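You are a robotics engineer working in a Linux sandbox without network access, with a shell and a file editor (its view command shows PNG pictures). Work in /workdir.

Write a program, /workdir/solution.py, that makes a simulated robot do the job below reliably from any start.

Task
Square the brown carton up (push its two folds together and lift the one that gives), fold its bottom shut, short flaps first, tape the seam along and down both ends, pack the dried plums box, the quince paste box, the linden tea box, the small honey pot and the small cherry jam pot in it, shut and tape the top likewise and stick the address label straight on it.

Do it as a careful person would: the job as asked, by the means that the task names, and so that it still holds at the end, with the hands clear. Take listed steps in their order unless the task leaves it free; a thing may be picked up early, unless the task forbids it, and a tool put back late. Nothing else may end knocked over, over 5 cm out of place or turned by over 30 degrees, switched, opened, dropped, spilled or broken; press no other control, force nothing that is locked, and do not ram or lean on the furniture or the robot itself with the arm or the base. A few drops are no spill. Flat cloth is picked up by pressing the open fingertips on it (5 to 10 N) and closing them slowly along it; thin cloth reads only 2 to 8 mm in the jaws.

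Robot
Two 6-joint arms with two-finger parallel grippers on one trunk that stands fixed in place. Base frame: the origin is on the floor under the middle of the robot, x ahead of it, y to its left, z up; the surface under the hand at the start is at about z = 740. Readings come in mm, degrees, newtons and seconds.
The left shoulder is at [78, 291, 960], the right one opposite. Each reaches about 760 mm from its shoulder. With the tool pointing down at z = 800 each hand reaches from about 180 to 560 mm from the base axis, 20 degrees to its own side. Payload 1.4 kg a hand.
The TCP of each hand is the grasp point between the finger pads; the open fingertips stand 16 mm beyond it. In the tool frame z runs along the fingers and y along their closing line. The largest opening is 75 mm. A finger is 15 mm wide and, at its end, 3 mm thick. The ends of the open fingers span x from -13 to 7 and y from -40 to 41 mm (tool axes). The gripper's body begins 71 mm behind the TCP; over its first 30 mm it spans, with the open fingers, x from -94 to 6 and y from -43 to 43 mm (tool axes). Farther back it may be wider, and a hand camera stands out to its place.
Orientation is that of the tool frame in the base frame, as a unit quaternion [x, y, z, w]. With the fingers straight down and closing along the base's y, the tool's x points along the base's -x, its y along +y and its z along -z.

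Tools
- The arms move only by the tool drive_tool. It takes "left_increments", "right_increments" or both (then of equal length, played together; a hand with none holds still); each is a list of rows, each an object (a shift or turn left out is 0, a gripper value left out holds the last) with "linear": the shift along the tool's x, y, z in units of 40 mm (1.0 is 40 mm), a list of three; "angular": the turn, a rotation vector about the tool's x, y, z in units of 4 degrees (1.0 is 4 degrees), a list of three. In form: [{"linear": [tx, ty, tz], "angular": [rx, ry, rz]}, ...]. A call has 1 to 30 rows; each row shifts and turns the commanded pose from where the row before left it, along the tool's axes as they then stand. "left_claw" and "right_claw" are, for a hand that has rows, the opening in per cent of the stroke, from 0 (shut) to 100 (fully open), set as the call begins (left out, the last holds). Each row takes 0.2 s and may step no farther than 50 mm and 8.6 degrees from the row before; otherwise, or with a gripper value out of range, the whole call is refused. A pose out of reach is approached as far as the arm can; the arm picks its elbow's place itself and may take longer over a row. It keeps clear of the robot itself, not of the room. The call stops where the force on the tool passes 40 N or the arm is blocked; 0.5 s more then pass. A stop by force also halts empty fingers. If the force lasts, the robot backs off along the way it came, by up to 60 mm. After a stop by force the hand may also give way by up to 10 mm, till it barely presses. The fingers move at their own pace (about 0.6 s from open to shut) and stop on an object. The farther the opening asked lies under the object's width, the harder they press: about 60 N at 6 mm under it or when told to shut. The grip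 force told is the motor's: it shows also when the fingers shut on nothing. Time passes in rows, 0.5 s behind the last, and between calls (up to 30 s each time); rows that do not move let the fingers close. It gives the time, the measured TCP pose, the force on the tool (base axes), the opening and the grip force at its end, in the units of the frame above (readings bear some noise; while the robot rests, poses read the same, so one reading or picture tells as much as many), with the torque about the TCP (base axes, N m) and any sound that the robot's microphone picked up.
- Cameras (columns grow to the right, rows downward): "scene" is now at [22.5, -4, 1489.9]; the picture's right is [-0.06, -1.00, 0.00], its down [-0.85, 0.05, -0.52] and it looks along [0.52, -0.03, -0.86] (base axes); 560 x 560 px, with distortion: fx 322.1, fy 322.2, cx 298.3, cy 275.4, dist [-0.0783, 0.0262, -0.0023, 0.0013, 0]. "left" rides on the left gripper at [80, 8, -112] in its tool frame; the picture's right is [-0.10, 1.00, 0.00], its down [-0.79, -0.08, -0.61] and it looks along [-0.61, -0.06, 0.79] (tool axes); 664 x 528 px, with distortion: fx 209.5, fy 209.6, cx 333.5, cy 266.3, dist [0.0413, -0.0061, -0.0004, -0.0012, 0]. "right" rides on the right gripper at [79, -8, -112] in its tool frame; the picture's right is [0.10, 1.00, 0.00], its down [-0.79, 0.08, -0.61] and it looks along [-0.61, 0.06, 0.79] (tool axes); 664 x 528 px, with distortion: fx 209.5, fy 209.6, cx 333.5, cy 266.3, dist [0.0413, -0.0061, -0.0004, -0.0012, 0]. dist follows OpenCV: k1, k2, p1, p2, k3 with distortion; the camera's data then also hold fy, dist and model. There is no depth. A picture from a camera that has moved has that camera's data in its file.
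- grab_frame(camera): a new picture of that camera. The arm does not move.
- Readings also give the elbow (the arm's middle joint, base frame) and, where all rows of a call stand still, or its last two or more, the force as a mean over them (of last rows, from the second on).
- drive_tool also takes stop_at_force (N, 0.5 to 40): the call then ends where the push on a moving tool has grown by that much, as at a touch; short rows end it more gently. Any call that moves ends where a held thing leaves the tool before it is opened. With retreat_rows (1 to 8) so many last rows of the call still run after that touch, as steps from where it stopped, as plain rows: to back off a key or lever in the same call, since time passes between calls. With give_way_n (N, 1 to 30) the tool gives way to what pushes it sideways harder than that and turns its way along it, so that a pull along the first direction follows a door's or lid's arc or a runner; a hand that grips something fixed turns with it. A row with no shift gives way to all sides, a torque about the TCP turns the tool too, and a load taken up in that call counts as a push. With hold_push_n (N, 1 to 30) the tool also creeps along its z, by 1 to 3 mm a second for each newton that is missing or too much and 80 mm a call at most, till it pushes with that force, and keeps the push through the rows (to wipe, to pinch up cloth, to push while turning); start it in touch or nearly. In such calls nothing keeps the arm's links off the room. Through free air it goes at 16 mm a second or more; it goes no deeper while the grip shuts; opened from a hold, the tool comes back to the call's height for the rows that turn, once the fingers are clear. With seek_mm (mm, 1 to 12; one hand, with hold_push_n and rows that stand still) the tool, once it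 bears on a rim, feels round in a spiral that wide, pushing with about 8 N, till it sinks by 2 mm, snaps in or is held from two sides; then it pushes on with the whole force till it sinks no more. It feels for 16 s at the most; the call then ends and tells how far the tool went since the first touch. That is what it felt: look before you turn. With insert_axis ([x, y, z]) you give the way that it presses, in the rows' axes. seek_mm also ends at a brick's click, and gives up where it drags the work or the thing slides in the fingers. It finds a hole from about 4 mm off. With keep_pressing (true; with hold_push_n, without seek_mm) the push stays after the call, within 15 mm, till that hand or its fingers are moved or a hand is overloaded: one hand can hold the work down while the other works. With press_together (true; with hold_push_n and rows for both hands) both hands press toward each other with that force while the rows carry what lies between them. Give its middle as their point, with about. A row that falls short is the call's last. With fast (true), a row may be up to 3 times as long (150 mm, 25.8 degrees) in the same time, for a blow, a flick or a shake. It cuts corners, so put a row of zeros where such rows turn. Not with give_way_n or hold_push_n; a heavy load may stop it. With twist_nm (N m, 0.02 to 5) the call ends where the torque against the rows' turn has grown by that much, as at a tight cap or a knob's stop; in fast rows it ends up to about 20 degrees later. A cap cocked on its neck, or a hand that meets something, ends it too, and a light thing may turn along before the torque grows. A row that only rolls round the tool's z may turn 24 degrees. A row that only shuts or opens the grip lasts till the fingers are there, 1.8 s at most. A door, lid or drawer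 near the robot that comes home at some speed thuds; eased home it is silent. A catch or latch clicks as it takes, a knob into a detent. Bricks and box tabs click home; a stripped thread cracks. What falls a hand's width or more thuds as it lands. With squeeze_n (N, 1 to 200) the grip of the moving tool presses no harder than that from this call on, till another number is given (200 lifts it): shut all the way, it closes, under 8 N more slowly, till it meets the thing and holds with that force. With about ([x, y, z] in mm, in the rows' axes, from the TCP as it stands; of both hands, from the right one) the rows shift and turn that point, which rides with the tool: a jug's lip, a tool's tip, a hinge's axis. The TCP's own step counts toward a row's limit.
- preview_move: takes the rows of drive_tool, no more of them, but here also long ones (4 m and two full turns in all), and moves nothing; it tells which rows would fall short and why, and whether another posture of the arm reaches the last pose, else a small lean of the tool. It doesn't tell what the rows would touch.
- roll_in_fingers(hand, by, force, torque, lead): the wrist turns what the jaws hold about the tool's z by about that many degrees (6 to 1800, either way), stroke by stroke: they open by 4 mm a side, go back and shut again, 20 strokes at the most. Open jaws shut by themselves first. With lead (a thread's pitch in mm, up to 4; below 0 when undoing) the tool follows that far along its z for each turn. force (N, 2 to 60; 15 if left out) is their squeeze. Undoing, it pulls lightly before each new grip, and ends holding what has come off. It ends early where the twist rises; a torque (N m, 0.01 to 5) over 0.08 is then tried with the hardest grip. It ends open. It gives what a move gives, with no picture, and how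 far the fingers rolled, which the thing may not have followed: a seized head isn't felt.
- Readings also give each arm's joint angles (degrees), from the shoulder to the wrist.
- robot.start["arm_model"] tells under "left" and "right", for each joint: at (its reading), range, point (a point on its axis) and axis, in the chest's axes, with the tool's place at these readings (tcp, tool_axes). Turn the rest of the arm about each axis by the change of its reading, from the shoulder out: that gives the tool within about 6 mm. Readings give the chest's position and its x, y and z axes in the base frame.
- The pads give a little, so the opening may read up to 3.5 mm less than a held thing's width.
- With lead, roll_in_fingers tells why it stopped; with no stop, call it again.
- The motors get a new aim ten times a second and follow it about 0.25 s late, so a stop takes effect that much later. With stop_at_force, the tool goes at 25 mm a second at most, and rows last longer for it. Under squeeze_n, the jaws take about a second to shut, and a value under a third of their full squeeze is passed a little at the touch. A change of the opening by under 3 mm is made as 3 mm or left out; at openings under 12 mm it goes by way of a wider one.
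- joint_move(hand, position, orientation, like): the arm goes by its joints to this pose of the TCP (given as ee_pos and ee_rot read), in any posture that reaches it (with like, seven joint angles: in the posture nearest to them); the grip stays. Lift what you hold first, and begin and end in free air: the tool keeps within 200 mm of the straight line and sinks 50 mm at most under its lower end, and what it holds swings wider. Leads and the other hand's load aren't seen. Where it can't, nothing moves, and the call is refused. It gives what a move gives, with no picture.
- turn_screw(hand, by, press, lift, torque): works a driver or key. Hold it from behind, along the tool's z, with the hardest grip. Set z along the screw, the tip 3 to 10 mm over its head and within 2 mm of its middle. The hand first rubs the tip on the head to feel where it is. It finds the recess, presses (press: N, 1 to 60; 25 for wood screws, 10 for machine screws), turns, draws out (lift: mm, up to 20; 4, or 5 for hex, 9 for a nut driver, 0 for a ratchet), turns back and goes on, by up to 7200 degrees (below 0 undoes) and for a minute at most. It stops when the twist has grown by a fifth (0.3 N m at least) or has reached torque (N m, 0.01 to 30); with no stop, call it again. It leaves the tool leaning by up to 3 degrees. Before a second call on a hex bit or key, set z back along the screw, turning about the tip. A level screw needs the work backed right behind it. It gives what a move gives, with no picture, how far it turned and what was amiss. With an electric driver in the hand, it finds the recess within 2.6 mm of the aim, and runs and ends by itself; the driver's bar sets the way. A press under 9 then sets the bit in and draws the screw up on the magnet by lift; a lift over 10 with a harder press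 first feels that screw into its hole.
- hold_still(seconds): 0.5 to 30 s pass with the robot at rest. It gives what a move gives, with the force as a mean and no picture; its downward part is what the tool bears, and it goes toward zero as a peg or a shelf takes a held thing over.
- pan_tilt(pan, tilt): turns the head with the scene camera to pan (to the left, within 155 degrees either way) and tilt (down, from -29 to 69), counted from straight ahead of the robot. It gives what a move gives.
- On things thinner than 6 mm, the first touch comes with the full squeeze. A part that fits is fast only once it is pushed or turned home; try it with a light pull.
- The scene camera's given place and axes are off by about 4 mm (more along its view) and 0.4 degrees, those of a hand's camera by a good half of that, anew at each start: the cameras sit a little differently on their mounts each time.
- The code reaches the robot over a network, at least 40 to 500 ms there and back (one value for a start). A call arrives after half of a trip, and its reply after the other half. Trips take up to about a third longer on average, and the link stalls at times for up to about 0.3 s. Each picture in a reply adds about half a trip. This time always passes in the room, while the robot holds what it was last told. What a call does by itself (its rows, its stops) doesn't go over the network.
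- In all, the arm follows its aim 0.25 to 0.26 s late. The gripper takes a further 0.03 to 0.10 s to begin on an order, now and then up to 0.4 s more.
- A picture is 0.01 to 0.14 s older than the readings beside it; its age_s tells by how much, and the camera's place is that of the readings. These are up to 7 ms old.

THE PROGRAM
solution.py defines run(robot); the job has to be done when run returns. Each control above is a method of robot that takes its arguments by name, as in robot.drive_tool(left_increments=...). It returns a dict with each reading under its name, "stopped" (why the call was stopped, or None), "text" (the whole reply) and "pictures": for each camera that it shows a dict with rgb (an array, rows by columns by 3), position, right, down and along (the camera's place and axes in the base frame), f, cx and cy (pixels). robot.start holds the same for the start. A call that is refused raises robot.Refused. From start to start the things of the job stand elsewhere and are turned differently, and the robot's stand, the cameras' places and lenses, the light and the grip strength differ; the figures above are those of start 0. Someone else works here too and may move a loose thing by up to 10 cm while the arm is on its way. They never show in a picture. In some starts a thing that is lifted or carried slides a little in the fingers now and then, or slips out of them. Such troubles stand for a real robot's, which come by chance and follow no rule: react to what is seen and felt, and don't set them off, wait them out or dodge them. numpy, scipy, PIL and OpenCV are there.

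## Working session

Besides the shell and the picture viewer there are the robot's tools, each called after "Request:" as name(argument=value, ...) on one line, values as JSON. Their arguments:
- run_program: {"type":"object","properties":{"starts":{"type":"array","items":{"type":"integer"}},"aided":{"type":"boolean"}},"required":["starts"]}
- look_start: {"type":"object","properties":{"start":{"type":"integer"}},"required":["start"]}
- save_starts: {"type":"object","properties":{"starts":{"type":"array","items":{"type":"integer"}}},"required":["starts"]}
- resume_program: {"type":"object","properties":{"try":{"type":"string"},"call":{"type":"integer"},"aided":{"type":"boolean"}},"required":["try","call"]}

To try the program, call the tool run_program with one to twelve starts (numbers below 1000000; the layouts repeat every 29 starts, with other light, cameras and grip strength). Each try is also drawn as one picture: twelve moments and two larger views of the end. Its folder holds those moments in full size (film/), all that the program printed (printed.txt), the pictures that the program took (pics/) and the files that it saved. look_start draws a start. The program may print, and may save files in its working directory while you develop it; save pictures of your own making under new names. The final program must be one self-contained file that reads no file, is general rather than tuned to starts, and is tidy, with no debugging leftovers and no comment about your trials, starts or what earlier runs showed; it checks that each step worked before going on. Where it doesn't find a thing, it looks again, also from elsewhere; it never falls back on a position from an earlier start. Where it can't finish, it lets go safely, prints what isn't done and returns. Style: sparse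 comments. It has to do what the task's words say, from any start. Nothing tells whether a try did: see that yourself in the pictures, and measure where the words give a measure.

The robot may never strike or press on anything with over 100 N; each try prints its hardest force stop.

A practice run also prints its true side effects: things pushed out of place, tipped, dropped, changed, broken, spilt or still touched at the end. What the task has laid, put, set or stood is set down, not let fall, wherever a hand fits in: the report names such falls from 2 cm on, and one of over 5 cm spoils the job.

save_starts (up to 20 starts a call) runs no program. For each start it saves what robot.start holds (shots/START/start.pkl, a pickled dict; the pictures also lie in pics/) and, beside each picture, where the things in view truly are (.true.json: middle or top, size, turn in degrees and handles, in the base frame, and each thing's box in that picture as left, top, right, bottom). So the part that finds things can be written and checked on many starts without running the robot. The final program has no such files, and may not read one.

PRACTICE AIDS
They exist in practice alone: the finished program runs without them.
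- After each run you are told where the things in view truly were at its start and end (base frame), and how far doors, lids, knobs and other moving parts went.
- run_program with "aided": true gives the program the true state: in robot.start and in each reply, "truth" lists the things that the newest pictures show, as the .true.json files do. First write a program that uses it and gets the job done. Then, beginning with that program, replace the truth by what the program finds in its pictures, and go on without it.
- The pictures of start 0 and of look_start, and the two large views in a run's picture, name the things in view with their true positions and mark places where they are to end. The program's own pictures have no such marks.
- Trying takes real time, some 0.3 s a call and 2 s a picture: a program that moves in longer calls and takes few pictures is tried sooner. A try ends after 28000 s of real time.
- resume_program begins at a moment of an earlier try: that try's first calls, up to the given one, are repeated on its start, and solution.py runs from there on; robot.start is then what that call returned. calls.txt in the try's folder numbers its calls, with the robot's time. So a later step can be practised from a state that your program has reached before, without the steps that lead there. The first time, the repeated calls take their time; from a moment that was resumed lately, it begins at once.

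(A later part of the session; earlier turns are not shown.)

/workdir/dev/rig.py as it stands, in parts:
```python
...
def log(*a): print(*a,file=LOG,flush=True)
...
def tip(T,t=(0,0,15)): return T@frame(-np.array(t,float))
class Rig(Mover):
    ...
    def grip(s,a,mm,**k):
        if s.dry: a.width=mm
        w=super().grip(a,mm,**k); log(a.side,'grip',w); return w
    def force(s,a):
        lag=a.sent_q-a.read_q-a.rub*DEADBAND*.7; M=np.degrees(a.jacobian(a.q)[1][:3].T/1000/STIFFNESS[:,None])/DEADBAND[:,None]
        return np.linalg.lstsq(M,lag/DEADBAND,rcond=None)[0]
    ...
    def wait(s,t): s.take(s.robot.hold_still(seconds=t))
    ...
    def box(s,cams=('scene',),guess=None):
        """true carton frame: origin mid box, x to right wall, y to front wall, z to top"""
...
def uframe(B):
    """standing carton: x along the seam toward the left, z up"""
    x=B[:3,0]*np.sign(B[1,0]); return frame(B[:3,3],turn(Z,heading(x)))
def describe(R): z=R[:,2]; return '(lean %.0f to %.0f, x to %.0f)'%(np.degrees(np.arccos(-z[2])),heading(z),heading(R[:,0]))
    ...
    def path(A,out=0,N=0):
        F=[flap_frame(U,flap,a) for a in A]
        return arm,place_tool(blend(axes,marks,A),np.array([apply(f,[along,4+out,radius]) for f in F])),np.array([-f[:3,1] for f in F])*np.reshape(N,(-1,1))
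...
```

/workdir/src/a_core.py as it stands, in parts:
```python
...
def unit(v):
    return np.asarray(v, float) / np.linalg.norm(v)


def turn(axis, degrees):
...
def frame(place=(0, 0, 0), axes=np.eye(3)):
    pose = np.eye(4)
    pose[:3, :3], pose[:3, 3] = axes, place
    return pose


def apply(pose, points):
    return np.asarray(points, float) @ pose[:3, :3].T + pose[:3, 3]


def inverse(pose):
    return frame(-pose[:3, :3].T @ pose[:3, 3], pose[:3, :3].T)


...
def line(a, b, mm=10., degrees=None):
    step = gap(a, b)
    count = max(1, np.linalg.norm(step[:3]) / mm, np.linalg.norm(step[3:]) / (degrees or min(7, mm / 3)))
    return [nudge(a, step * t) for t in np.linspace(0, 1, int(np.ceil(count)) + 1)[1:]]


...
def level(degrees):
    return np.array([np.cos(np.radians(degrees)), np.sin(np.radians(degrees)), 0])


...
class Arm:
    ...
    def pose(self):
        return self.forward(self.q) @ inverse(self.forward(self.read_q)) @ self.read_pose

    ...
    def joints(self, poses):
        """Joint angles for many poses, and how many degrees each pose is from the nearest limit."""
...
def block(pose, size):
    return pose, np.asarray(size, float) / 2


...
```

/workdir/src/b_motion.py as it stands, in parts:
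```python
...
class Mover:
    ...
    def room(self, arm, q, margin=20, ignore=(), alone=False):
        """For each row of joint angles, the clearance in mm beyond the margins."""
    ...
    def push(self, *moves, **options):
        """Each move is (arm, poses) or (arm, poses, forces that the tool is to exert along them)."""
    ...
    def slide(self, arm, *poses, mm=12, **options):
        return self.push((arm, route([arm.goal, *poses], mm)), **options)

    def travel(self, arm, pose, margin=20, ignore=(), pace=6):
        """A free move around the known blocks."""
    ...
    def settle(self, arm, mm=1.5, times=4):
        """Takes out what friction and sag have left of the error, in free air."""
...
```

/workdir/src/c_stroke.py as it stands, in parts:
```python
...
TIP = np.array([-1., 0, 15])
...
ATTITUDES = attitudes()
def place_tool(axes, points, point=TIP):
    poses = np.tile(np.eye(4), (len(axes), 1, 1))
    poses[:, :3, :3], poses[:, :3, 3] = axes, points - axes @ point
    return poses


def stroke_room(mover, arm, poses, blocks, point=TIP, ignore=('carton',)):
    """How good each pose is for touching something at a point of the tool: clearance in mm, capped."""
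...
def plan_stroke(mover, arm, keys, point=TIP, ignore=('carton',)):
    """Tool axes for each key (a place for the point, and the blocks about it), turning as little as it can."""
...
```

View /workdir/dev/m.png

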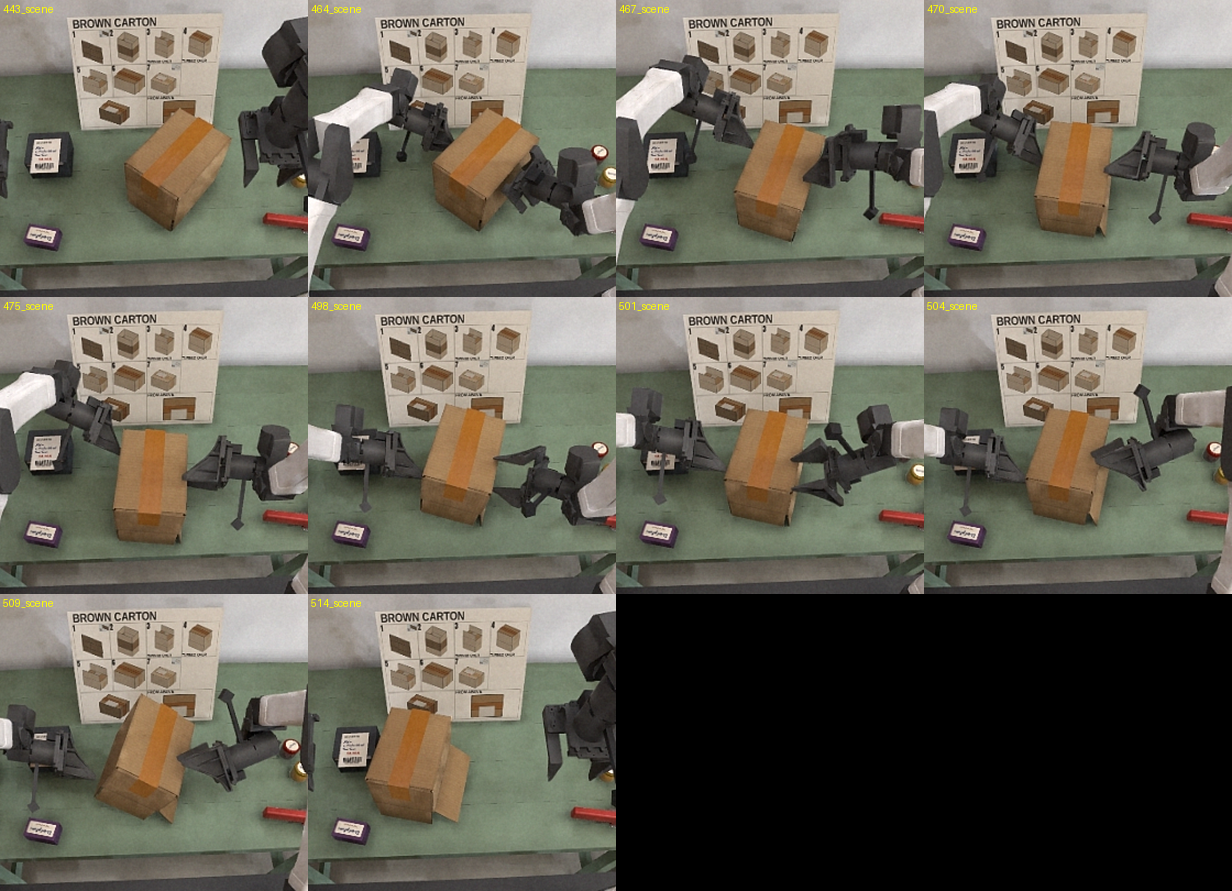

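```bash
cd /workdir; cat runs/060_start12/solution.py; cut -c1-190 runs/060_start12/log.txt; cat runs/059_start12/solution.py; cut -c1-190 runs/059_start12/log.txt
```

```text
import sys; sys.path.insert(0,'/workdir/dev')
from rig import *
def run(robot):
    b=Rig(robot); L,R=b.left,b.right
    U=uframe(b.box()); x=U[:3,0]; h=0
    pr=apply(U,[-113.5,0,h]); Rr=plan_stroke(b,R,[(pr,[block(U@frame([0,0,30]),[227,300,300])])])[0][0]
    TR=lambda o:tip(frame(pr-x*o,Rr),TIP)
    b.grip(R,0); b.travel(R,TR(25),margin=5); b.settle(R); b.slide(R,TR(0),mm=6)
    for k,(w,dip,N) in enumerate([(0,28,10),(0,28,22),(40,28,10),(40,50,10),(0,55,10)]):
        Rl=pointing(-x*np.cos(np.radians(dip))-Z*np.sin(np.radians(dip)),U[:3,1]*-1)
        if Rl[2,0]>0: Rl=Rl@turn(Z,180)
        if dip<45: Rl=Rl@turn(Z,0)
        TL=lambda o,up=0:tip(frame(apply(U,[113.5+o,0,h+up]),Rl),TIP)
        b.grip(L,w)
        if k==0: b.travel(L,TL(20),margin=5)
        b.slide(L,TL(12)); b.settle(L); b.slide(L,TL(0),mm=4); f=np.linspace(0,N,5)[1:]
        b.push((L,[TL(0)]*4,np.outer(f,-x)),(R,[TR(0)]*4,np.outer(f,x))); log('--',w,dip,N); b.box(); b.rep(L)
        b.push((L,[TL(0,u) for u in(7,14,21)],-x*N),rest=0); b.box(); b.rep(L); b.wait(1); b.box()
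        b.push((L,[TL(0,u) for u in(14,7,0)],-x*N))
        b.push((L,[TL(0)]*4,np.outer(N-f,-x)),(R,[TR(0)]*4,np.outer(N-f,x))); b.slide(L,TL(12),mm=4)
resumed /workdir/runs/059_start12/state.pkl
#0 t=622 BOX a=89.8 [448.7   6.1 866.1] x [ 64. -77.   0.] z [  -0.   -0. -100.] res 0.5 bb=90 fb=90 lb=90 rb=90
right grip 0.0
left grip 0.0
-- 0 28 10
#1 t=654 BOX a=89.8 [449.5   7.2 866.1] x [ 62. -79.  -0.] z [  -0.    0. -100.] res 0.4 bb=90 fb=90 lb=90 rb=90
   left at [367.3 107.2 868.8] err [ 0.   3.4 -3.4  0.7  0.3  1. ] F [  8.8 -10.7  -1.5] w 0.0
#2 t=656 BOX a=89.8 [453.3   6.7 879.3] x [ 60. -79. -13.] z [ -8.  10. -99.] res 0.6 bb=90 fb=90 lb=90 rb=90
   left at [372.1 105.8 897.7] err [ 4.8  2.1  4.5 -0.1 -1.5  1.2] F [ 6.1 -8.7 -1.9] w 0.0
#3 t=659 BOX a=89.8 [453.3   6.6 879.5] x [ 60. -79. -13.] z [ -8.  11. -99.] res 0.5 bb=90 fb=90 lb=90 rb=90
left grip 0.0
-- 0 28 22
#4 t=679 BOX a=89.8 [454.3   8.6 868.2] x [ 59. -80.  -2.] z [  -1.    2. -100.] res 0.5 bb=90 fb=90 lb=90 rb=90
   left at [374.7 108.1 874.8] err [ 7.4  4.4  2.6  0.5 -1.6  2.2] F [ 16.6 -20.   -1.3] w 0.0
#5 t=681 BOX a=89.8 [457.8  21.8 952.4] x [ 10. -48. -87.] z [-33.  81. -48.] res 0.5 bb=90 fb=90 lb=90 rb=90
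   left at [415.   92.2 980.7] err [ 47.8 -11.6  87.5  -6.5 -17.2   2.8] F [  9.5 -14.6  -3.3] w 0.0
#6 t=684 BOX a=89.8 [457.   20.2 953.4] x [  9. -48. -87.] z [-34.  81. -49.] res 0.5 bb=90 fb=90 lb=90 rb=90
left grip 40.0
-- 40 28 10
#7 t=702 BOX a=89.8 [455.2  12.3 866.5] x [ 65. -76.  -0.] z [  -0.    0. -100.] res 0.5 bb=90 fb=90 lb=90 rb=90
   left at [366.2 106.5 868.6] err [-1.1  2.7 -3.7  0.7  0.5  0.7] F [ 6.8 -8.   0.5] w 40.0
#8 t=705 BOX a=89.8 [456.   11.5 877.7] x [ 65. -75. -11.] z [ -7.   9. -99.] res 0.7 bb=90 fb=90 lb=90 rb=90
   left at [368.6 105.6 895.8] err [ 1.3  1.9  2.6  0.1 -0.6  0.6] F [ 4.5 -6.3  0.1] w 40.0
#9 t=707 BOX a=89.8 [455.9  11.7 877.6] x [ 65. -76. -11.] z [ -7.   8. -99.] res 0.5 bb=90 fb=90 lb=90 rb=90
left grip 40.0
-- 40 50 10
#10 t=725 BOX a=89.8 [457.4  10.7 867.5] x [ 65. -76.  -1.] z [  -1.    1. -100.] res 0.6 bb=90 fb=90 lb=90 rb=90
   left at [370.4 102.  878.4] err [ 1.1  0.8  1.5 -0.1 -0.1  0.2] F [ 8.4 -9.9 -3. ] w 40.0
#11 t=727 BOX a=89.8 [455.2  12.2 875.4] x [ 64. -76.  -9.] z [  -6.    7. -100.] res 0.5 bb=90 fb=90 lb=90 rb=90
   left at [368.7 102.1 897.1] err [-0.7  0.8 -0.8  0.3  0.3  0.1] F [ 3.7 -5.8  2.9] w 40.0
#12 t=730 BOX a=89.8 [454.8  12.7 875.2] x [ 64. -76.  -9.] z [  -5.    7. -100.] res 0.6 bb=90 fb=90 lb=90 rb=90
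left grip 0.0
-- 0 55 10
#13 t=749 BOX a=89.8 [459.7   9.6 867.5] x [ 64. -77.  -1.] z [  -1.    1. -100.] res 0.6 bb=90 fb=90 lb=90 rb=90
   left at [371.5 103.6 881.5] err [ 1.5  3.1  3.7  0.4 -0.2  0.6] F [ 7.7 -9.7 -2.9] w 0.0
#14 t=751 BOX a=89.8 [458.7  10.9 876.2] x [ 62. -78. -10.] z [  -6.    8. -100.] res 0.5 bb=90 fb=90 lb=90 rb=90
   left at [373.8 100.9 901.8] err [ 3.8  0.4  3.  -0.1 -0.9  0.4] F [ 3.4 -6.2  2.6] w 0.0
#15 t=753 BOX a=89.8 [458.4  11.  876.3] x [ 62. -78. -10.] z [ -6.   8. -99.] res 0.6 bb=90 fb=90 lb=90 rb=90
import sys; sys.path.insert(0,'/workdir/dev')
from rig import *
def run(robot):
    b=Rig(robot); L,R=b.left,b.right
    U=uframe(b.box()); go=pivots(b,U,[0,20],[0,40])
    go(0,np.linspace(20,0,5),0); go(0,0,[2,4,6,8,10]); b.box()
    go([10,20,30],0,10,rest=0)
    for i in range(5): b.box(); b.rep(L,R) if i in(0,4) else 0
    go([20,10,0],0,10); b.box(); go(0,0,[7,4,0]); go(0,[5,15,25],0); b.box(); b.wait(.5)
resumed /workdir/runs/058_start12/state.pkl
#0 t=622 BOX a=89.8 [448.7   6.3 866.3] x [ 64. -77.  -0.] z [  -0.    0. -100.] res 0.6 bb=90 bt=2 fb=90 lb=90
left [19.5 19.7] (lean 72 to -51, x to -139) (lean 72 to -51, x to -135)
right [2. 2.] (lean 72 to 90, x to 175) (lean 72 to 90, x to 175)
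left grip 0.0
right grip 0.0
#1 t=651 BOX a=89.8 [449.2   4.2 866.2] x [ 64. -77.  -0.] z [  -0.   -0. -100.] res 0.6 bb=90 fb=90 lb=90 rb=90
#2 t=653 BOX a=89.5 [424.4  23.  866.2] x [ 60. -80.  -0.] z [   0.    0. -100.] res 0.6 bb=90 fb=90 lb=90 rb=90
   left at [368.  105.7 922.7] err [ 1.7  1.8  1.6 -0.3 -1.   0.8] F [ 6.8 -9.  -1.5] w 0.0
   right at [522.5 -95.2 919.7] err [ 1.9 -0.2 -1.5 -0.6  0.2 -0.2] F [-6.   9.5  0.2] w 0.0
#3 t=653 BOX a=89.5 [416.9  33.  866.2] x [ 60. -80.  -0.] z [   0.    0. -100.] res 0.7 bb=90 fb=90 lb=90 rb=90
#4 t=653 BOX a=89.5 [416.9  33.  866.2] x [ 60. -80.  -0.] z [   0.    0. -100.] res 0.7 bb=90 fb=90 lb=90 rb=90
#5 t=653 BOX a=89.5 [416.9  33.  866.2] x [ 60. -80.  -0.] z [   0.    0. -100.] res 0.7 bb=90 fb=90 lb=90 rb=90
#6 t=653 BOX a=89.5 [416.9  33.  866.2] x [ 60. -80.  -0.] z [   0.    0. -100.] res 0.7 bb=90 fb=90 lb=90 rb=90
   left at [368.  105.7 922.7] err [ 1.7  1.8  1.6 -0.3 -1.   0.8] F [ 6.8 -9.  -1.5] w 0.0
   right at [522.5 -95.2 919.7] err [ 1.9 -0.2 -1.5 -0.6  0.2 -0.2] F [-6.   9.5  0.2] w 0.0
#7 t=658 BOX a=89.5 [414.3  39.3 866.2] x [ 60. -80.  -0.] z [   0.    0. -100.] res 0.8 bb=90 bt=2 fb=90 lb=90 rb=90
#8 t=663 BOX a=89.5 [400.3  55.4 881.8] x [ 58. -80.  16.] z [  9. -13. -99.] res 0.6 bb=90 fb=90 lb=90 rb=90
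```

```bash
cd /workdir && cat > solution.py <<'EOF'
import sys; sys.path.insert(0,'/workdir/dev')
from rig import *
def run(robot):
    b=Rig(robot); L,R=b.left,b.right
    B=b.box(); p=B[:3,3]+[-25,-25,52.5]; d=level(130); first=True
    for w,pitch,roll,side in [(0,10,0,0),(0,30,0,0),(0,55,0,0),(0,30,90,0),(40,10,0,0),(40,30,0,0),(40,55,0,0),(40,30,90,0),(40,30,0,25)]:
        A=turn(Z,40)@turn(Y,-pitch)@turn(X,side)@DOWN@turn(Z,roll)
        pts=np.array([[x,y,15] for x in(6,-8) for y in(-w/2-1.5,w/2+1.5)]); t=pts[(pts@A[2]).argmin()]*[1,0,1]; low=(pts@A[2]).min()-t@A[2]
        T=lambda s,h=0:tip(frame(p+d*s+Z*(h-low),A),t)
        b.grip(R,w)
        if first: b.travel(R,T(0,30),margin=5); first=False
        b.slide(R,T(0,25)); b.settle(R); b.slide(R,T(0,0),mm=6); b.push((R,[T(0)]*3,np.outer([2,4,6],-Z)))
        o=[]
        for s0,s1 in((0,30),(30,0)):
            B0=b.box(); r0=apply(R.pose,t); b.push((R,line(T(s0),T(s1),6),-Z*6+d*2*np.sign(s1-s0))); B1=b.box()
            o+=['hand %.1f box %.1f'%((apply(R.pose,t)-r0)@d,(apply(B1@inverse(B0),r0)-r0)@d)]
        log('>>',w,pitch,roll,side,*o)
        b.push((R,[T(0)]*2,np.outer([3,0],-Z))); b.slide(R,T(0,25))
EOF
python3 dev/dry.py 058 405
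```

```text
TROUBLE the right hand cannot reach a pose [('solution.py', 11), ('b_motion.py', 110)]
row 0 of 1 q [37.8 51.7 32.4 85.9 89.6 -2.2] at [426.2 -16.7 964.5]
```

```bash
cd /workdir && sed -i 's/B\[:3,3\]+\[-25,-25,52.5\]/B[:3,3]+[-35,-35,52.5]/; s/(0,10,0,0)/(0,17,0,0)/; s/(40,10,0,0)/(40,17,0,0)/; s/(0,30,90,0)/(0,30,80,0)/; s/(40,30,90,0)/(40,30,80,0)/' solution.py && python3 dev/dry.py 058 405
```

```text
dry ok
```

Request:
resume_program(try="058_start12", call=405, aided=true)

```text
start 12: the program ran to its end; ended at 852 s after 208 calls; force stops 0; side effects: none; picture: runs/062_start12/film.png
truly, at the start (base frame, mm): brown carton middle [440.0, 25.0, 742.0], turned -90.0 degrees; dried plums box middle [327.0, 244.0, 758.0], turned 77.0 degrees; brown carton inside top [395.0, 25.0, 818.0], turned -90.0 degrees; quince paste box middle [357.0, 420.0, 754.0], turned -6.0 degrees; linden tea box middle [530.0, 435.0, 760.0], turned -176.0 degrees; small honey pot middle [483.0, -488.0, 761.0], turned 83.0 degrees; small cherry jam pot middle [563.0, -473.0, 761.0], turned 130.0 degrees; address label middle [550.0, 240.0, 815.0], turned -90.0 degrees; red tape gun middle [456.0, -341.0, 769.0], turned 2.0 degrees; brown carton left bottom flap middle [355.0, 60.0, 748.0], turned to 0.0 degrees (shut 90.0, open 0.0); brown carton front bottom flap middle [351.0, 25.0, 742.0], turned to 0.0 degrees (shut 90.0, open 0.0); brown carton left wall middle [440.0, 60.0, 748.0], turned to 2.0 degrees (shut 90.0, open 0.0); brown carton right bottom flap middle [355.0, -160.0, 744.0], turned to -0.0 degrees (shut 90.0, open 0.0); brown carton left top flap middle [525.0, 60.0, 748.0], turned to 0.0 degrees (shut 90.0, open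 0.0); brown carton back bottom flap middle [351.0, -125.0, 751.0], turned to 0.0 degrees (shut 90.0, open 0.0); label feeder middle [576.0, 240.0, 777.0], turned -90.0 degrees
truly, at the end (base frame, mm): brown carton middle [379.0, -32.0, 866.0], turned -46.0 degrees; dried plums box middle [327.0, 244.0, 758.0], turned 77.0 degrees; brown carton inside top [434.0, 22.0, 911.0], turned -46.0 degrees; quince paste box middle [357.0, 420.0, 754.0], turned -6.0 degrees; linden tea box middle [530.0, 435.0, 760.0], turned -176.0 degrees; small honey pot middle [483.0, -488.0, 761.0], turned 83.0 degrees; small cherry jam pot middle [563.0, -473.0, 761.0], turned 130.0 degrees; address label middle [550.0, 240.0, 815.0], turned -90.0 degrees; brown carton front bottom flap middle [407.0, -5.0, 917.0], turned to 90.1 degrees (shut 90.0, open 0.0); brown carton right bottom flap middle [486.0, -31.0, 913.0], turned to 89.8 degrees (shut 90.0, open 0.0); brown carton back bottom flap middle [462.0, 48.0, 917.0], turned to 90.0 degrees (shut 90.0, open 0.0); brown carton left bottom flap middle [383.0, 74.0, 913.0], turned to 89.8 degrees (shut 90.0, open 0.0); brown carton right wall middle [513.0, -59.0, 866.0], turned to 89.8 degrees (shut 90.0, open 0.0); brown carton back wall middle [490.0, 75.0, 866.0], turned to 90.2 degrees (shut 90.0, open 0.0); brown carton left wall middle [357.0, 102.0, 866.0], turned to 89.8 degrees (shut 90.0, open 0.0); brown carton front top flap middle [379.0, -32.0, 778.0], turned to 0.1 degrees (shut 90.0, open 0.0)
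truly, parts that move: brown carton left bottom flap turns from 90 (shut) to 0 (open) degrees: 0 at the start, 0 to 89.9 on the way, 89.8 at the end; brown carton front bottom flap turns from 90 (shut) to 0 (open) degrees: 0 at the start, 0 to 90.2 on the way, 90.1 at the end; brown carton left wall turns from 90 (shut) to 0 (open) degrees: 2 at the start, 2 to 89.8 on the way, 89.8 at the end; brown carton right bottom flap turns from 90 (shut) to 0 (open) degrees: -0 at the start, -0 to 89.9 on the way, 89.8 at the end; brown carton left top flap turns from 90 (shut) to 0 (open) degrees: 0 at the start, 0 to 0 on the way, 0 at the end; brown carton back bottom flap turns from 90 (shut) to 0 (open) degrees: 0 at the start, 0 to 90.3 on the way, 90 at the end; brown carton back wall turns from 90 (shut) to 0 (open) degrees: 90.2 at the start, 90.2 to 90.2 on the way, 90.2 at the end; brown carton right wall turns from 90 (shut) to 0 (open) degrees: 89.8 at the start, 89.8 to 89.8 on the way, 89.8 at the end
```

```bash
cd /workdir && grep -E '>>|TEXT|WARN' $(ls -d runs/* | tail -1)/log.txt
```

```text
>> 0 17 0 0 hand 28.6 box 24.8 hand -30.4 box -26.1
>> 0 30 0 0 hand 26.1 box 23.1 hand -26.1 box -22.1
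>> 0 55 0 0 hand 39.6 box -0.0 hand -51.4 box 0.0
>> 0 30 80 0 hand 29.1 box 27.0 hand -27.5 box -23.7
>> 40 17 0 0 hand 29.0 box 27.9 hand -29.3 box -24.3
>> 40 30 0 0 hand 27.8 box 24.8 hand -27.4 box -23.1
>> 40 55 0 0 hand 36.6 box 0.0 hand -47.7 box -0.0
>> 40 30 80 0 hand 27.4 box 24.2 hand -25.9 box -21.2
>> 40 30 0 25 hand 25.5 box 24.3 hand -24.5 box -19.1
```

```bash
cd /workdir; cat > solution.py <<'EOF'
import sys; sys.path.insert(0,'/workdir/dev')
from rig import *
def run(robot):
    b=Rig(robot); L,R=b.left,b.right
    U=uframe(b.box()); n=U[:3,1]*np.sign(U[0,1]); slab=block(U@frame([0,0,30]),[300,157,300]); o=[]
    for a,s in((L,1),(R,-1)):
        pt=U[:3,3]+n*78.3*s+Z*5
        A=ATTITUDES[ATTITUDES[:,:,2]@(-n*s)>np.cos(np.radians(38))]
        q,sc=stroke_room(b,a,place_tool(A,pt),[slab]); q,s2=stroke_room(b,a,place_tool(A,pt+n*s*14),[slab]); sc=np.minimum(np.minimum(sc,s2),14)+20*(A[:,:,2]@(-n*s))+5*(A[:,:,0]@(n*-s))
        A=A[sc.argmax()]; (print if b.dry else log)(a.side,sc.max(),describe(A),A.T@(-n*s)*100); o.append((a,pt,A,-n*s))
    def go(H,out,N,**k):
        H,out,N=np.broadcast_arrays(np.atleast_1d(H),out,N)
        return b.push(*[(a,place_tool(np.array([A]*len(H)),pt+np.outer(H,Z)-np.outer(out,m)),np.outer(N,m)) for a,pt,A,m in o],**k)
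    for a,pt,A,m in o: b.grip(a,0); b.travel(a,place_tool(A[None],pt-m*14)[0],margin=5); b.settle(a)
    def st(): B=b.box(); log('>>  tips in box',*[apply(inverse(B),apply(a.pose,TIP)) for a in(L,R)],'z %.1f'%B[2,3],(B[:3,2]*100).round(),'F',b.force(L),b.force(R))
    for N in(3,6,12):
        log('>>',N); go(0,np.linspace(10,0,4),0); go(0,0,np.linspace(0,N,5)[1:]); st()
        go(np.linspace(2,8,4),0,N); st(); go(np.linspace(10,18,4),0,N); st(); b.wait(2); st()
        go(np.linspace(15,0,5),0,N); go(0,0,np.linspace(N,0,4)); go(0,[5,10,14],0); b.settle(L); b.settle(R)
    b.wait(.5)
EOF
python3 dev/dry.py 058 405
```

```text
left -78.42057018431832 (lean 84 to -124, x to 148) [29.9 -0.4 95.4]
right 23.22215321912075 (lean 72 to 39, x to -121) [-31.   -1.2  95.1]
TROUBLE the left hand cannot reach a pose [('solution.py', 14), ('b_motion.py', 110)]
row 0 of 1 q [ 10.1  95.7  13.8 145.9  24.3 -57.8] at [527.   78.2 873. ]
```

```bash
cd /workdir && python3 dev/dry.py 056 385
```

```text
left 32.23909387554521 (lean 72 to -103, x to -110) [29.  46.  83.9]
right 27.224498051408077 (lean 84 to 56, x to 150) [-16.1   1.7  98.7]
dry ok
```

Request:
resume_program(try="056_start12", call=385, aided=true)

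```text
start 12: the program ran to its end; ended at 714 s after 107 calls; force stops 0; side effects: none; picture: runs/063_start12/film.png
truly, at the start (base frame, mm): brown carton middle [440.0, 25.0, 742.0], turned -90.0 degrees; dried plums box middle [327.0, 244.0, 758.0], turned 77.0 degrees; brown carton inside top [395.0, 25.0, 818.0], turned -90.0 degrees; quince paste box middle [357.0, 420.0, 754.0], turned -6.0 degrees; linden tea box middle [530.0, 435.0, 760.0], turned -176.0 degrees; small honey pot middle [483.0, -488.0, 761.0], turned 83.0 degrees; small cherry jam pot middle [563.0, -473.0, 761.0], turned 130.0 degrees; address label middle [550.0, 240.0, 815.0], turned -90.0 degrees; red tape gun middle [456.0, -341.0, 769.0], turned 2.0 degrees; brown carton left bottom flap middle [355.0, 60.0, 748.0], turned to 0.0 degrees (shut 90.0, open 0.0); brown carton front bottom flap middle [351.0, 25.0, 742.0], turned to 0.0 degrees (shut 90.0, open 0.0); brown carton left wall middle [440.0, 60.0, 748.0], turned to 2.0 degrees (shut 90.0, open 0.0); brown carton right bottom flap middle [355.0, -160.0, 744.0], turned to -0.0 degrees (shut 90.0, open 0.0); brown carton left top flap middle [525.0, 60.0, 748.0], turned to 0.0 degrees (shut 90.0, open 0.0); brown carton back bottom flap middle [351.0, -125.0, 751.0], turned to 0.0 degrees (shut 90.0, open 0.0); label feeder middle [576.0, 240.0, 777.0], turned -90.0 degrees
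truly, at the end (base frame, mm): brown carton middle [426.0, -176.0, 866.0], turned -33.0 degrees; dried plums box middle [327.0, 244.0, 758.0], turned 77.0 degrees; brown carton inside top [468.0, -112.0, 911.0], turned -33.0 degrees; quince paste box middle [357.0, 420.0, 754.0], turned -6.0 degrees; linden tea box middle [530.0, 435.0, 760.0], turned -176.0 degrees; small honey pot middle [483.0, -488.0, 761.0], turned 83.0 degrees; small cherry jam pot middle [563.0, -473.0, 761.0], turned 130.0 degrees; address label middle [550.0, 240.0, 815.0], turned -90.0 degrees; brown carton back wall middle [510.0, -48.0, 866.0], turned to 90.2 degrees (shut 90.0, open 0.0); brown carton back bottom flap middle [489.0, -80.0, 917.0], turned to 90.1 degrees (shut 90.0, open 0.0); brown carton front bottom flap middle [447.0, -144.0, 917.0], turned to 90.0 degrees (shut 90.0, open 0.0); brown carton front top flap middle [426.0, -176.0, 778.0], turned to 0.5 degrees (shut 90.0, open 0.0); brown carton back top flap middle [510.0, -48.0, 778.0], turned to 0.1 degrees (shut 90.0, open 0.0); brown carton left bottom flap middle [406.0, -72.0, 913.0], turned to 89.8 degrees (shut 90.0, open 0.0); brown carton left wall middle [374.0, -51.0, 866.0], turned to 89.8 degrees (shut 90.0, open 0.0); brown carton left top flap middle [375.0, -51.0, 782.0], turned to 1.2 degrees (shut 90.0, open 0.0)
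truly, parts that move: brown carton left bottom flap turns from 90 (shut) to 0 (open) degrees: 0 at the start, 0 to 90 on the way, 89.8 at the end; brown carton front bottom flap turns from 90 (shut) to 0 (open) degrees: 0 at the start, 0 to 90.2 on the way, 90 at the end; brown carton left wall turns from 90 (shut) to 0 (open) degrees: 2 at the start, 2 to 89.8 on the way, 89.8 at the end; brown carton right bottom flap turns from 90 (shut) to 0 (open) degrees: -0 at the start, -0 to -0 on the way, -0 at the end; brown carton left top flap turns from 90 (shut) to 0 (open) degrees: 0 at the start, 0 to 1.2 on the way, 1.2 at the end; brown carton back bottom flap turns from 90 (shut) to 0 (open) degrees: 0 at the start, 0 to 90.3 on the way, 90.1 at the end; brown carton front top flap turns from 90 (shut) to 0 (open) degrees: 2 at the start, 0.5 to 2 on the way, 0.5 at the end; brown carton back wall turns from 90 (shut) to 0 (open) degrees: 90.2 at the start, 90.2 to 90.2 on the way, 90.2 at the end
```

```bash
cd /workdir && grep -E '>>|TEXT|WARN' $(ls -d runs/* | tail -1)/log.txt
```

```text
>> 3
>>  tips in box [ -1.3 -79.    3.9] [ 2.3 78.1 -6.2] z 866.3 [  -0.    0. -100.] F [-3.1 -2.7 -0.2] [3.3 3.9 0.3]
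>>  tips in box [  8.  -79.1   4.1] [ 1.8 76.9 -6.7] z 868.3 [  -2.   -2. -100.] F [-0.9 -4.   0.6] [ 2.2  3.5 -0.4]
>>  tips in box [ 14.5 -79.6 -16.3] [ 1.7 76.8 -6.4] z 872.5 [  -5.   -7. -100.] F [-3.1 -2.4 -0. ] [ 2.1  3.5 -0.5]
>>  tips in box [ 14.8 -79.4 -16.5] [ 1.6 76.9 -6.2] z 872.4 [  -5.   -6. -100.] F [-3.1 -2.1 -0. ] [ 1.9  3.1 -0.4]
>> 6
>>  tips in box [ 13.9 -77.9  11.5] [ 1.8 76.6 -6.6] z 866.8 [  -0.   -0. -100.] F [-5.2 -4.8 -0.1] [4.8 5.9 0.1]
>>  tips in box [ 12.8 -77.8   1.2] [ 1.2 76.6 -6.4] z 869.7 [  -3.   -4. -100.] F [-2.2 -7.   0.7] [4.  5.5 0.2]
>>  tips in box [ 10.8 -78.6  -4.1] [ 1.1 76.4 -6.7] z 873.9 [ -6.  -9. -99.] F [-3.5 -5.8  0.7] [ 3.3  5.3 -1.3]
>>  tips in box [ 11.4 -78.5  -4. ] [ 1.  76.5 -6.7] z 873.9 [ -6.  -8. -99.] F [-3.5 -5.8  0.9] [ 3.4  5.4 -1.2]
>> 12
>>  tips in box [  8.4 -74.8   5.1] [-1.1 76.5 -6. ] z 867.0 [  -0.   -1. -100.] F [ -7.7 -11.   -0.1] [ 8.9 10.8  0.3]
>>  tips in box [  3.1 -74.9   2.6] [-1.4 76.2 -6.5] z 869.8 [  -2.   -3. -100.] F [ -6.9 -11.7   0.5] [ 7.3 10.5 -2.2]
>>  tips in box [  0.8 -75.8  -2.7] [-1.5 76.1 -6.1] z 874.6 [ -7.  -8. -99.] F [ -7.8 -10.7   0.9] [ 7.4 10.6 -1.5]
>>  tips in box [  1.7 -75.8  -2.1] [-1.5 76.1 -6.2] z 874.6 [ -6.  -8. -99.] F [ -8.  -10.2   1.1] [ 7.4 10.6 -1.5]
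```

```bash
cd /workdir; cat > solution.py <<'EOF'
import sys; sys.path.insert(0,'/workdir/dev')
from rig import *
def run(robot):
    b=Rig(robot); L,R=b.left,b.right
    U=uframe(b.box()); x=U[:3,0]; slab=block(U@frame([0,0,30]),[227,300,300])
    pr=apply(U,[-113.5,0,0]); Rr=plan_stroke(b,R,[(pr,[slab])])[0][0]
    TR=lambda o:tip(frame(pr-x*o,Rr),TIP)
    b.grip(R,0); b.travel(R,TR(25),margin=5); b.settle(R); b.slide(R,TR(0),mm=6); pl=apply(U,[113.5,0,0]); R.busy=False
    for w,ax,ay in [(0,0,0),(0,0,12),(0,0,25),(0,0,-12),(0,0,-25),(0,20,12),(0,20,28),(0,-20,12),(0,-20,-25),(0,-38,0),(50,0,20),(50,20,-28),(50,-30,0),(50,35,0)]:
        n=unit([np.tan(np.radians(ax)),np.tan(np.radians(ay)),1]); b.grip(L,w)
        t=np.array([{1:6,0:-1,-1:-8}[np.sign(ax)],np.sign(ay)*(w/2+3),15])
        R0=Rotation.align_vectors([-x],[n])[0].as_matrix(); A=np.array([turn(x,r)@R0 for r in range(0,360,10)])
        sc=np.minimum(*[np.minimum(L.joints(place_tool(A,pl+x*o,t))[1],b.room(L,L.joints(place_tool(A,pl+x*o,t))[0],0,['carton'])) for o in(0,22)])
        if sc.max()<2: (print if b.dry else log)('skip',w,ax,ay); continue
        A=A[sc.argmax()]; TL=lambda o,up=0:tip(frame(pl+x*o+Z*up,A),t)
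        b.travel(L,TL(22),margin=3); b.settle(L); b.slide(L,TL(0),mm=6); N=6; f=np.linspace(0,N,4)[1:]
        b.push((L,[TL(0)]*3,np.outer(f,-x)),(R,[TR(0)]*3,np.outer(f,x)))
        B=b.box(); p0=apply(inverse(B),apply(L.pose,t)); z0=L.pose[2,3]
        b.push((L,[TL(0,u) for u in(4,8,12)],-x*N)); B=b.box(); log('>>',w,ax,ay,'rose %.1f'%(L.pose[2,3]-z0),'from',p0,'slip',apply(inverse(B),apply(L.pose,t))-p0)
        b.push((L,[TL(0,u) for u in(6,0)],-x*N))
        b.push((L,[TL(0)]*3,np.outer(N-f,-x)),(R,[TR(0)]*3,np.outer(N-f,x))); b.slide(L,TL(22),mm=8)
    b.wait(.5)
EOF
python3 dev/dry.py 058 405
```

```text
skip 0 0 0
skip 0 0 12
skip 0 0 -12
skip 0 20 12
skip 50 0 20
skip 50 35 0
dry ok
```

Request:
resume_program(try="058_start12", call=405, aided=true)

```text
start 12: the program ran to its end; ended at 836 s after 179 calls; force stops 0; side effects: sk parcel right is still touched; picture: runs/064_start12/film.png
truly, at the start (base frame, mm): brown carton middle [440.0, 25.0, 742.0], turned -90.0 degrees; dried plums box middle [327.0, 244.0, 758.0], turned 77.0 degrees; brown carton inside top [395.0, 25.0, 818.0], turned -90.0 degrees; quince paste box middle [357.0, 420.0, 754.0], turned -6.0 degrees; linden tea box middle [530.0, 435.0, 760.0], turned -176.0 degrees; small honey pot middle [483.0, -488.0, 761.0], turned 83.0 degrees; small cherry jam pot middle [563.0, -473.0, 761.0], turned 130.0 degrees; address label middle [550.0, 240.0, 815.0], turned -90.0 degrees; red tape gun middle [456.0, -341.0, 769.0], turned 2.0 degrees; brown carton left bottom flap middle [355.0, 60.0, 748.0], turned to 0.0 degrees (shut 90.0, open 0.0); brown carton front bottom flap middle [351.0, 25.0, 742.0], turned to 0.0 degrees (shut 90.0, open 0.0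); brown carton left wall middle [440.0, 60.0, 748.0], turned to 2.0 degrees (shut 90.0, open 0.0); brown carton right bottom flap middle [355.0, -160.0, 744.0], turned to -0.0 degrees (shut 90.0, open 0.0); brown carton left top flap middle [525.0, 60.0, 748.0], turned to 0.0 degrees (shut 90.0, open 0.0); brown carton back bottom flap middle [351.0, -125.0, 751.0], turned to 0.0 degrees (shut 90.0, open 0.0); label feeder middle [576.0, 240.0, 777.0], turned -90.0 degrees
truly, at the end (base frame, mm): brown carton middle [386.0, -45.0, 866.0], turned -50.0 degrees; dried plums box middle [327.0, 244.0, 758.0], turned 77.0 degrees; brown carton inside top [444.0, 4.0, 911.0], turned -50.0 degrees; quince paste box middle [357.0, 420.0, 754.0], turned -6.0 degrees; linden tea box middle [530.0, 435.0, 760.0], turned -176.0 degrees; small honey pot middle [483.0, -488.0, 761.0], turned 83.0 degrees; small cherry jam pot middle [563.0, -473.0, 761.0], turned 130.0 degrees; address label middle [550.0, 240.0, 815.0], turned -90.0 degrees; brown carton right wall middle [517.0, -81.0, 866.0], turned to 89.8 degrees (shut 90.0, open 0.0); brown carton left wall middle [372.0, 90.0, 866.0], turned to 89.8 degrees (shut 90.0, open 0.0); brown carton right bottom flap middle [492.0, -52.0, 913.0], turned to 89.7 degrees (shut 90.0, open 0.0); brown carton left bottom flap middle [397.0, 60.0, 913.0], turned to 89.7 degrees (shut 90.0, open 0.0); brown carton right top flap middle [517.0, -82.0, 782.0], turned to -0.0 degrees (shut 90.0, open 0.0); brown carton left top flap middle [373.0, 89.0, 782.0], turned to 1.2 degrees (shut 90.0, open 0.0); brown carton front bottom flap middle [415.0, -21.0, 917.0], turned to 89.8 degrees (shut 90.0, open 0.0); brown carton back bottom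 flap middle [474.0, 29.0, 917.0], turned to 89.8 degrees (shut 90.0, open 0.0)
truly, parts that move: brown carton left bottom flap turns from 90 (shut) to 0 (open) degrees: 0 at the start, 0 to 89.9 on the way, 89.7 at the end; brown carton front bottom flap turns from 90 (shut) to 0 (open) degrees: 0 at the start, 0 to 90.2 on the way, 89.8 at the end; brown carton left wall turns from 90 (shut) to 0 (open) degrees: 2 at the start, 2 to 89.8 on the way, 89.8 at the end; brown carton right bottom flap turns from 90 (shut) to 0 (open) degrees: -0 at the start, -0 to 89.9 on the way, 89.7 at the end; brown carton left top flap turns from 90 (shut) to 0 (open) degrees: 0 at the start, 0 to 1.2 on the way, 1.2 at the end; brown carton back bottom flap turns from 90 (shut) to 0 (open) degrees: 0 at the start, 0 to 90.3 on the way, 89.8 at the end; brown carton back wall turns from 90 (shut) to 0 (open) degrees: 90.2 at the start, 90.2 to 90.2 on the way, 90.2 at the end; brown carton right wall turns from 90 (shut) to 0 (open) degrees: 89.8 at the start, 89.8 to 89.8 on the way, 89.8 at the end
```

```bash
cd /workdir && grep -E '>>|TEXT|WARN' $(ls -d runs/* | tail -1)/log.txt
```

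```text
>> 0 0 25 rose 8.8 from [-114.1   -1.3   -0.4] slip [ 0.3  0.4 -0.2]
>> 0 0 -25 rose 11.4 from [-114.1   -1.5    2.9] slip [  0.1  -1.4 -11. ]
>> 0 20 28 rose 9.6 from [-113.7   -0.     1.2] slip [ 0.  -0.3 -0.3]
>> 0 -20 12 rose 8.6 from [-113.4   -0.4    0.5] slip [ 0.1  0.1 -0.1]
>> 0 -20 -25 rose 10.4 from [-113.2   -0.7    2. ] slip [ -0.1  -1.  -10.3]
>> 0 -38 0 rose 11.6 from [-112.6   -0.3    0.8] slip [ -0.   -0.4 -11.6]
>> 50 20 -28 rose 11.5 from [-114.5    0.4    4.2] slip [ 0.1 -0.1 -6.3]
>> 50 -30 0 rose 11.2 from [-113.9   -5.9    0.4] slip [  0.1   0.4 -11.1]
```

```bash
cd /workdir; cat > solution.py <<'EOF'
import sys; sys.path.insert(0,'/workdir/dev')
from rig import *
def run(robot):
    b=Rig(robot); L,R=b.left,b.right
    U=uframe(b.box()); n=U[:3,1]*np.sign(U[0,1]); slab=block(U@frame([0,0,30]),[300,157,300]); o=[]
    for a,s in((L,1),(R,-1)):
        pt=U[:3,3]+n*78.3*s+Z*20
        A=ATTITUDES[ATTITUDES[:,:,2]@(-n*s)>np.cos(np.radians(38))]
        q,sc=stroke_room(b,a,place_tool(A,pt-Z*40),[slab]); q,s2=stroke_room(b,a,place_tool(A,pt+n*s*14),[slab]); sc=np.minimum(np.minimum(sc,s2),14)+20*(A[:,:,2]@(-n*s))+5*(A[:,:,0]@(n*-s))
        A=A[sc.argmax()]; (print if b.dry else log)(a.side,sc.max(),describe(A),A.T@(-n*s)*100); o.append((a,pt,A,-n*s))
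    def go(H,out,N,**k):
        H,out,N=np.broadcast_arrays(np.atleast_1d(H),out,N)
        return b.push(*[(a,place_tool(np.array([A]*len(H)),pt+np.outer(H,Z)-np.outer(out,m)),np.outer(N,m)) for a,pt,A,m in o],**k)
    for a,pt,A,m in o: b.grip(a,0); b.travel(a,place_tool(A[None],pt-m*14)[0],margin=5); b.settle(a)
    def st(h): B=b.box(); log('>> %d  tips in box'%h,*[apply(inverse(B),apply(a.pose,TIP)) for a in(L,R)],'z %.1f'%B[2,3],(B[:3,2]*100).round(),'F',b.force(L),b.force(R))
    for N in(6,12):
        log('>>',N); go(0,np.linspace(10,0,4),0); go(0,0,np.linspace(0,N,5)[1:]); st(0)
        for h in(-10,-20,-30,-40): go([h+6,h+3,h],0,N); st(h)
        b.wait(2); st(h)
        go(np.linspace(-35,0,8),0,N); st(0); go(0,0,np.linspace(N,0,4)); go(0,[5,10,14],0); b.settle(L); b.settle(R)
    b.wait(.5)
EOF
python3 dev/dry.py 056 385
```

```text
left 31.76996527930688 (lean 72 to -103, x to -148) [39.9 36.9 83.9]
right 25.018379028212276 (lean 72 to 51, x to -149) [-31.1  -0.6  95. ]
dry ok
```

Request:
resume_program(try="056_start12", call=385, aided=true)

```text
start 12: the program ran to its end; ended at 689 s after 88 calls; force stops 0; side effects: none; picture: runs/065_start12/film.png
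truly, at the start (base frame, mm): brown carton middle [440.0, 25.0, 742.0], turned -90.0 degrees; dried plums box middle [327.0, 244.0, 758.0], turned 77.0 degrees; brown carton inside top [395.0, 25.0, 818.0], turned -90.0 degrees; quince paste box middle [357.0, 420.0, 754.0], turned -6.0 degrees; linden tea box middle [530.0, 435.0, 760.0], turned -176.0 degrees; small honey pot middle [483.0, -488.0, 761.0], turned 83.0 degrees; small cherry jam pot middle [563.0, -473.0, 761.0], turned 130.0 degrees; address label middle [550.0, 240.0, 815.0], turned -90.0 degrees; red tape gun middle [456.0, -341.0, 769.0], turned 2.0 degrees; brown carton left bottom flap middle [355.0, 60.0, 748.0], turned to 0.0 degrees (shut 90.0, open 0.0); brown carton front bottom flap middle [351.0, 25.0, 742.0], turned to 0.0 degrees (shut 90.0, open 0.0); brown carton left wall middle [440.0, 60.0, 748.0], turned to 2.0 degrees (shut 90.0, open 0.0); brown carton right bottom flap middle [355.0, -160.0, 744.0], turned to -0.0 degrees (shut 90.0, open 0.0); brown carton left top flap middle [525.0, 60.0, 748.0], turned to 0.0 degrees (shut 90.0, open 0.0); brown carton back bottom flap middle [351.0, -125.0, 751.0], turned to 0.0 degrees (shut 90.0, open 0.0); label feeder middle [576.0, 240.0, 777.0], turned -90.0 degrees
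truly, at the end (base frame, mm): brown carton middle [417.0, -178.0, 866.0], turned -40.0 degrees; dried plums box middle [327.0, 244.0, 758.0], turned 77.0 degrees; brown carton inside top [466.0, -120.0, 911.0], turned -40.0 degrees; quince paste box middle [357.0, 420.0, 754.0], turned -6.0 degrees; linden tea box middle [530.0, 435.0, 760.0], turned -176.0 degrees; small honey pot middle [483.0, -488.0, 761.0], turned 83.0 degrees; small cherry jam pot middle [563.0, -473.0, 761.0], turned 130.0 degrees; address label middle [550.0, 240.0, 815.0], turned -90.0 degrees; brown carton back wall middle [516.0, -61.0, 866.0], turned to 90.2 degrees (shut 90.0, open 0.0); brown carton front bottom flap middle [441.0, -149.0, 917.0], turned to 90.1 degrees (shut 90.0, open 0.0); brown carton back bottom flap middle [491.0, -90.0, 917.0], turned to 90.2 degrees (shut 90.0, open 0.0); brown carton front top flap middle [417.0, -178.0, 778.0], turned to 1.2 degrees (shut 90.0, open 0.0); brown carton back top flap middle [515.0, -62.0, 778.0], turned to 1.5 degrees (shut 90.0, open 0.0); brown carton left bottom flap middle [410.0, -72.0, 913.0], turned to 89.8 degrees (shut 90.0, open 0.0); brown carton left wall middle [381.0, -47.0, 866.0], turned to 89.8 degrees (shut 90.0, open 0.0); brown carton right wall middle [552.0, -192.0, 866.0], turned to 89.8 degrees (shut 90.0, open 0.0)
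truly, parts that move: brown carton left bottom flap turns from 90 (shut) to 0 (open) degrees: 0 at the start, 0 to 90 on the way, 89.8 at the end; brown carton front bottom flap turns from 90 (shut) to 0 (open) degrees: 0 at the start, 0 to 90.2 on the way, 90.1 at the end; brown carton left wall turns from 90 (shut) to 0 (open) degrees: 2 at the start, 2 to 89.8 on the way, 89.8 at the end; brown carton right bottom flap turns from 90 (shut) to 0 (open) degrees: -0 at the start, -0 to -0 on the way, -0 at the end; brown carton left top flap turns from 90 (shut) to 0 (open) degrees: 0 at the start, 0 to 1.4 on the way, 1.4 at the end; brown carton back bottom flap turns from 90 (shut) to 0 (open) degrees: 0 at the start, 0 to 90.3 on the way, 90.2 at the end; brown carton front top flap turns from 90 (shut) to 0 (open) degrees: 2 at the start, 1.2 to 2 on the way, 1.2 at the end; brown carton back wall turns from 90 (shut) to 0 (open) degrees: 90.2 at the start, 90.2 to 90.2 on the way, 90.2 at the end
```

```bash
cd /workdir && grep -E '>>|TEXT|WARN' $(ls -d runs/* | tail -1)/log.txt
```

```text
>> 6
>> 0  tips in box [ -1.4 -77.5  -7.6] [ -6.8  79.1 -16.4] z 868.0 [  -1.   -2. -100.] F [-5.5 -4.9 -0.1] [ 5.9  6.6 -0.2]
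>> -10  tips in box [ -0.9 -77.4  -5.9] [ -8.8  78.8 -10.1] z 866.3 [  -0.    0. -100.] F [-5.2 -5.1 -0.2] [ 5.1  6.2 -0.5]
>> -20  tips in box [ -1.6 -77.5   5.6] [-9.4 78.8 -0.4] z 866.5 [  -0.   -0. -100.] F [-4.6 -5.6  0. ] [ 5.3  6.3 -0.3]
>> -30  tips in box [  0.4 -77.1   9.5] [-8.4 79.3  8.4] z 866.3 [  -0.    0. -100.] F [-4.3 -5.5 -0. ] [ 5.2  6.3 -0.5]
>> -40  tips in box [  1.9 -77.3  16.7] [-8.6 79.6 18.7] z 866.3 [  -0.    0. -100.] F [-4.3 -5.5 -0.2] [ 5.2  6.2 -0.3]
>> -40  tips in box [  2.2 -77.2  16.8] [-8.6 79.8 18.8] z 866.3 [  -0.    0. -100.] F [-4.4 -5.4 -0.2] [ 5.2  6.3 -0.4]
>> 0  tips in box [ -1.5 -77.4  -7.1] [ -9.2  78.7 -18.3] z 867.2 [  -0.   -1. -100.] F [-4.7 -5.5  0.4] [ 4.8  6.1 -0.7]
>> 12
>> 0  tips in box [ -2.6 -75.5   2.3] [-14.6  76.7  -2.9] z 880.2 [-10. -19. -98.] F [ -8.9 -10.4   1.6] [ 7.4 10.2 -1.1]
>> -10  tips in box [ -7.  -76.6  15.1] [-10.7  75.5  -8.7] z 881.4 [-11. -21. -97.] F [ -6.5 -11.7   2.5] [ 5.2  9.3 -2.7]
>> -20  tips in box [ -7.7 -76.2  22.4] [-11.4  75.5  -8.9] z 879.9 [ -9. -20. -98.] F [ -5.8 -12.3   2.5] [ 6.  10.5 -3.9]
>> -30  tips in box [ -6.6 -75.7  27.8] [-11.6  75.3  -9.2] z 878.2 [ -7. -18. -98.] F [ -6.8 -11.4   2.2] [ 6.8 11.6 -5.2]
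>> -40  tips in box [ -8.8 -75.6  38.6] [-11.9  75.   -9.3] z 876.7 [ -7. -16. -98.] F [ -6.7 -11.2   2.3] [ 6.2 11.3 -5.8]
>> -40  tips in box [ -8.7 -75.7  38.7] [-11.9  74.9  -9.2] z 876.9 [ -7. -16. -98.] F [ -6.8 -11.1   2.3] [ 6.1 11.3 -5.8]
>> 0  tips in box [ -5.5 -82.1   6.9] [-10.6  77.6  -9.2] z 891.0 [-19. -69. -70.] F [-2.3 -3.2  5.9] [-1.   5.4 -4.9]
```

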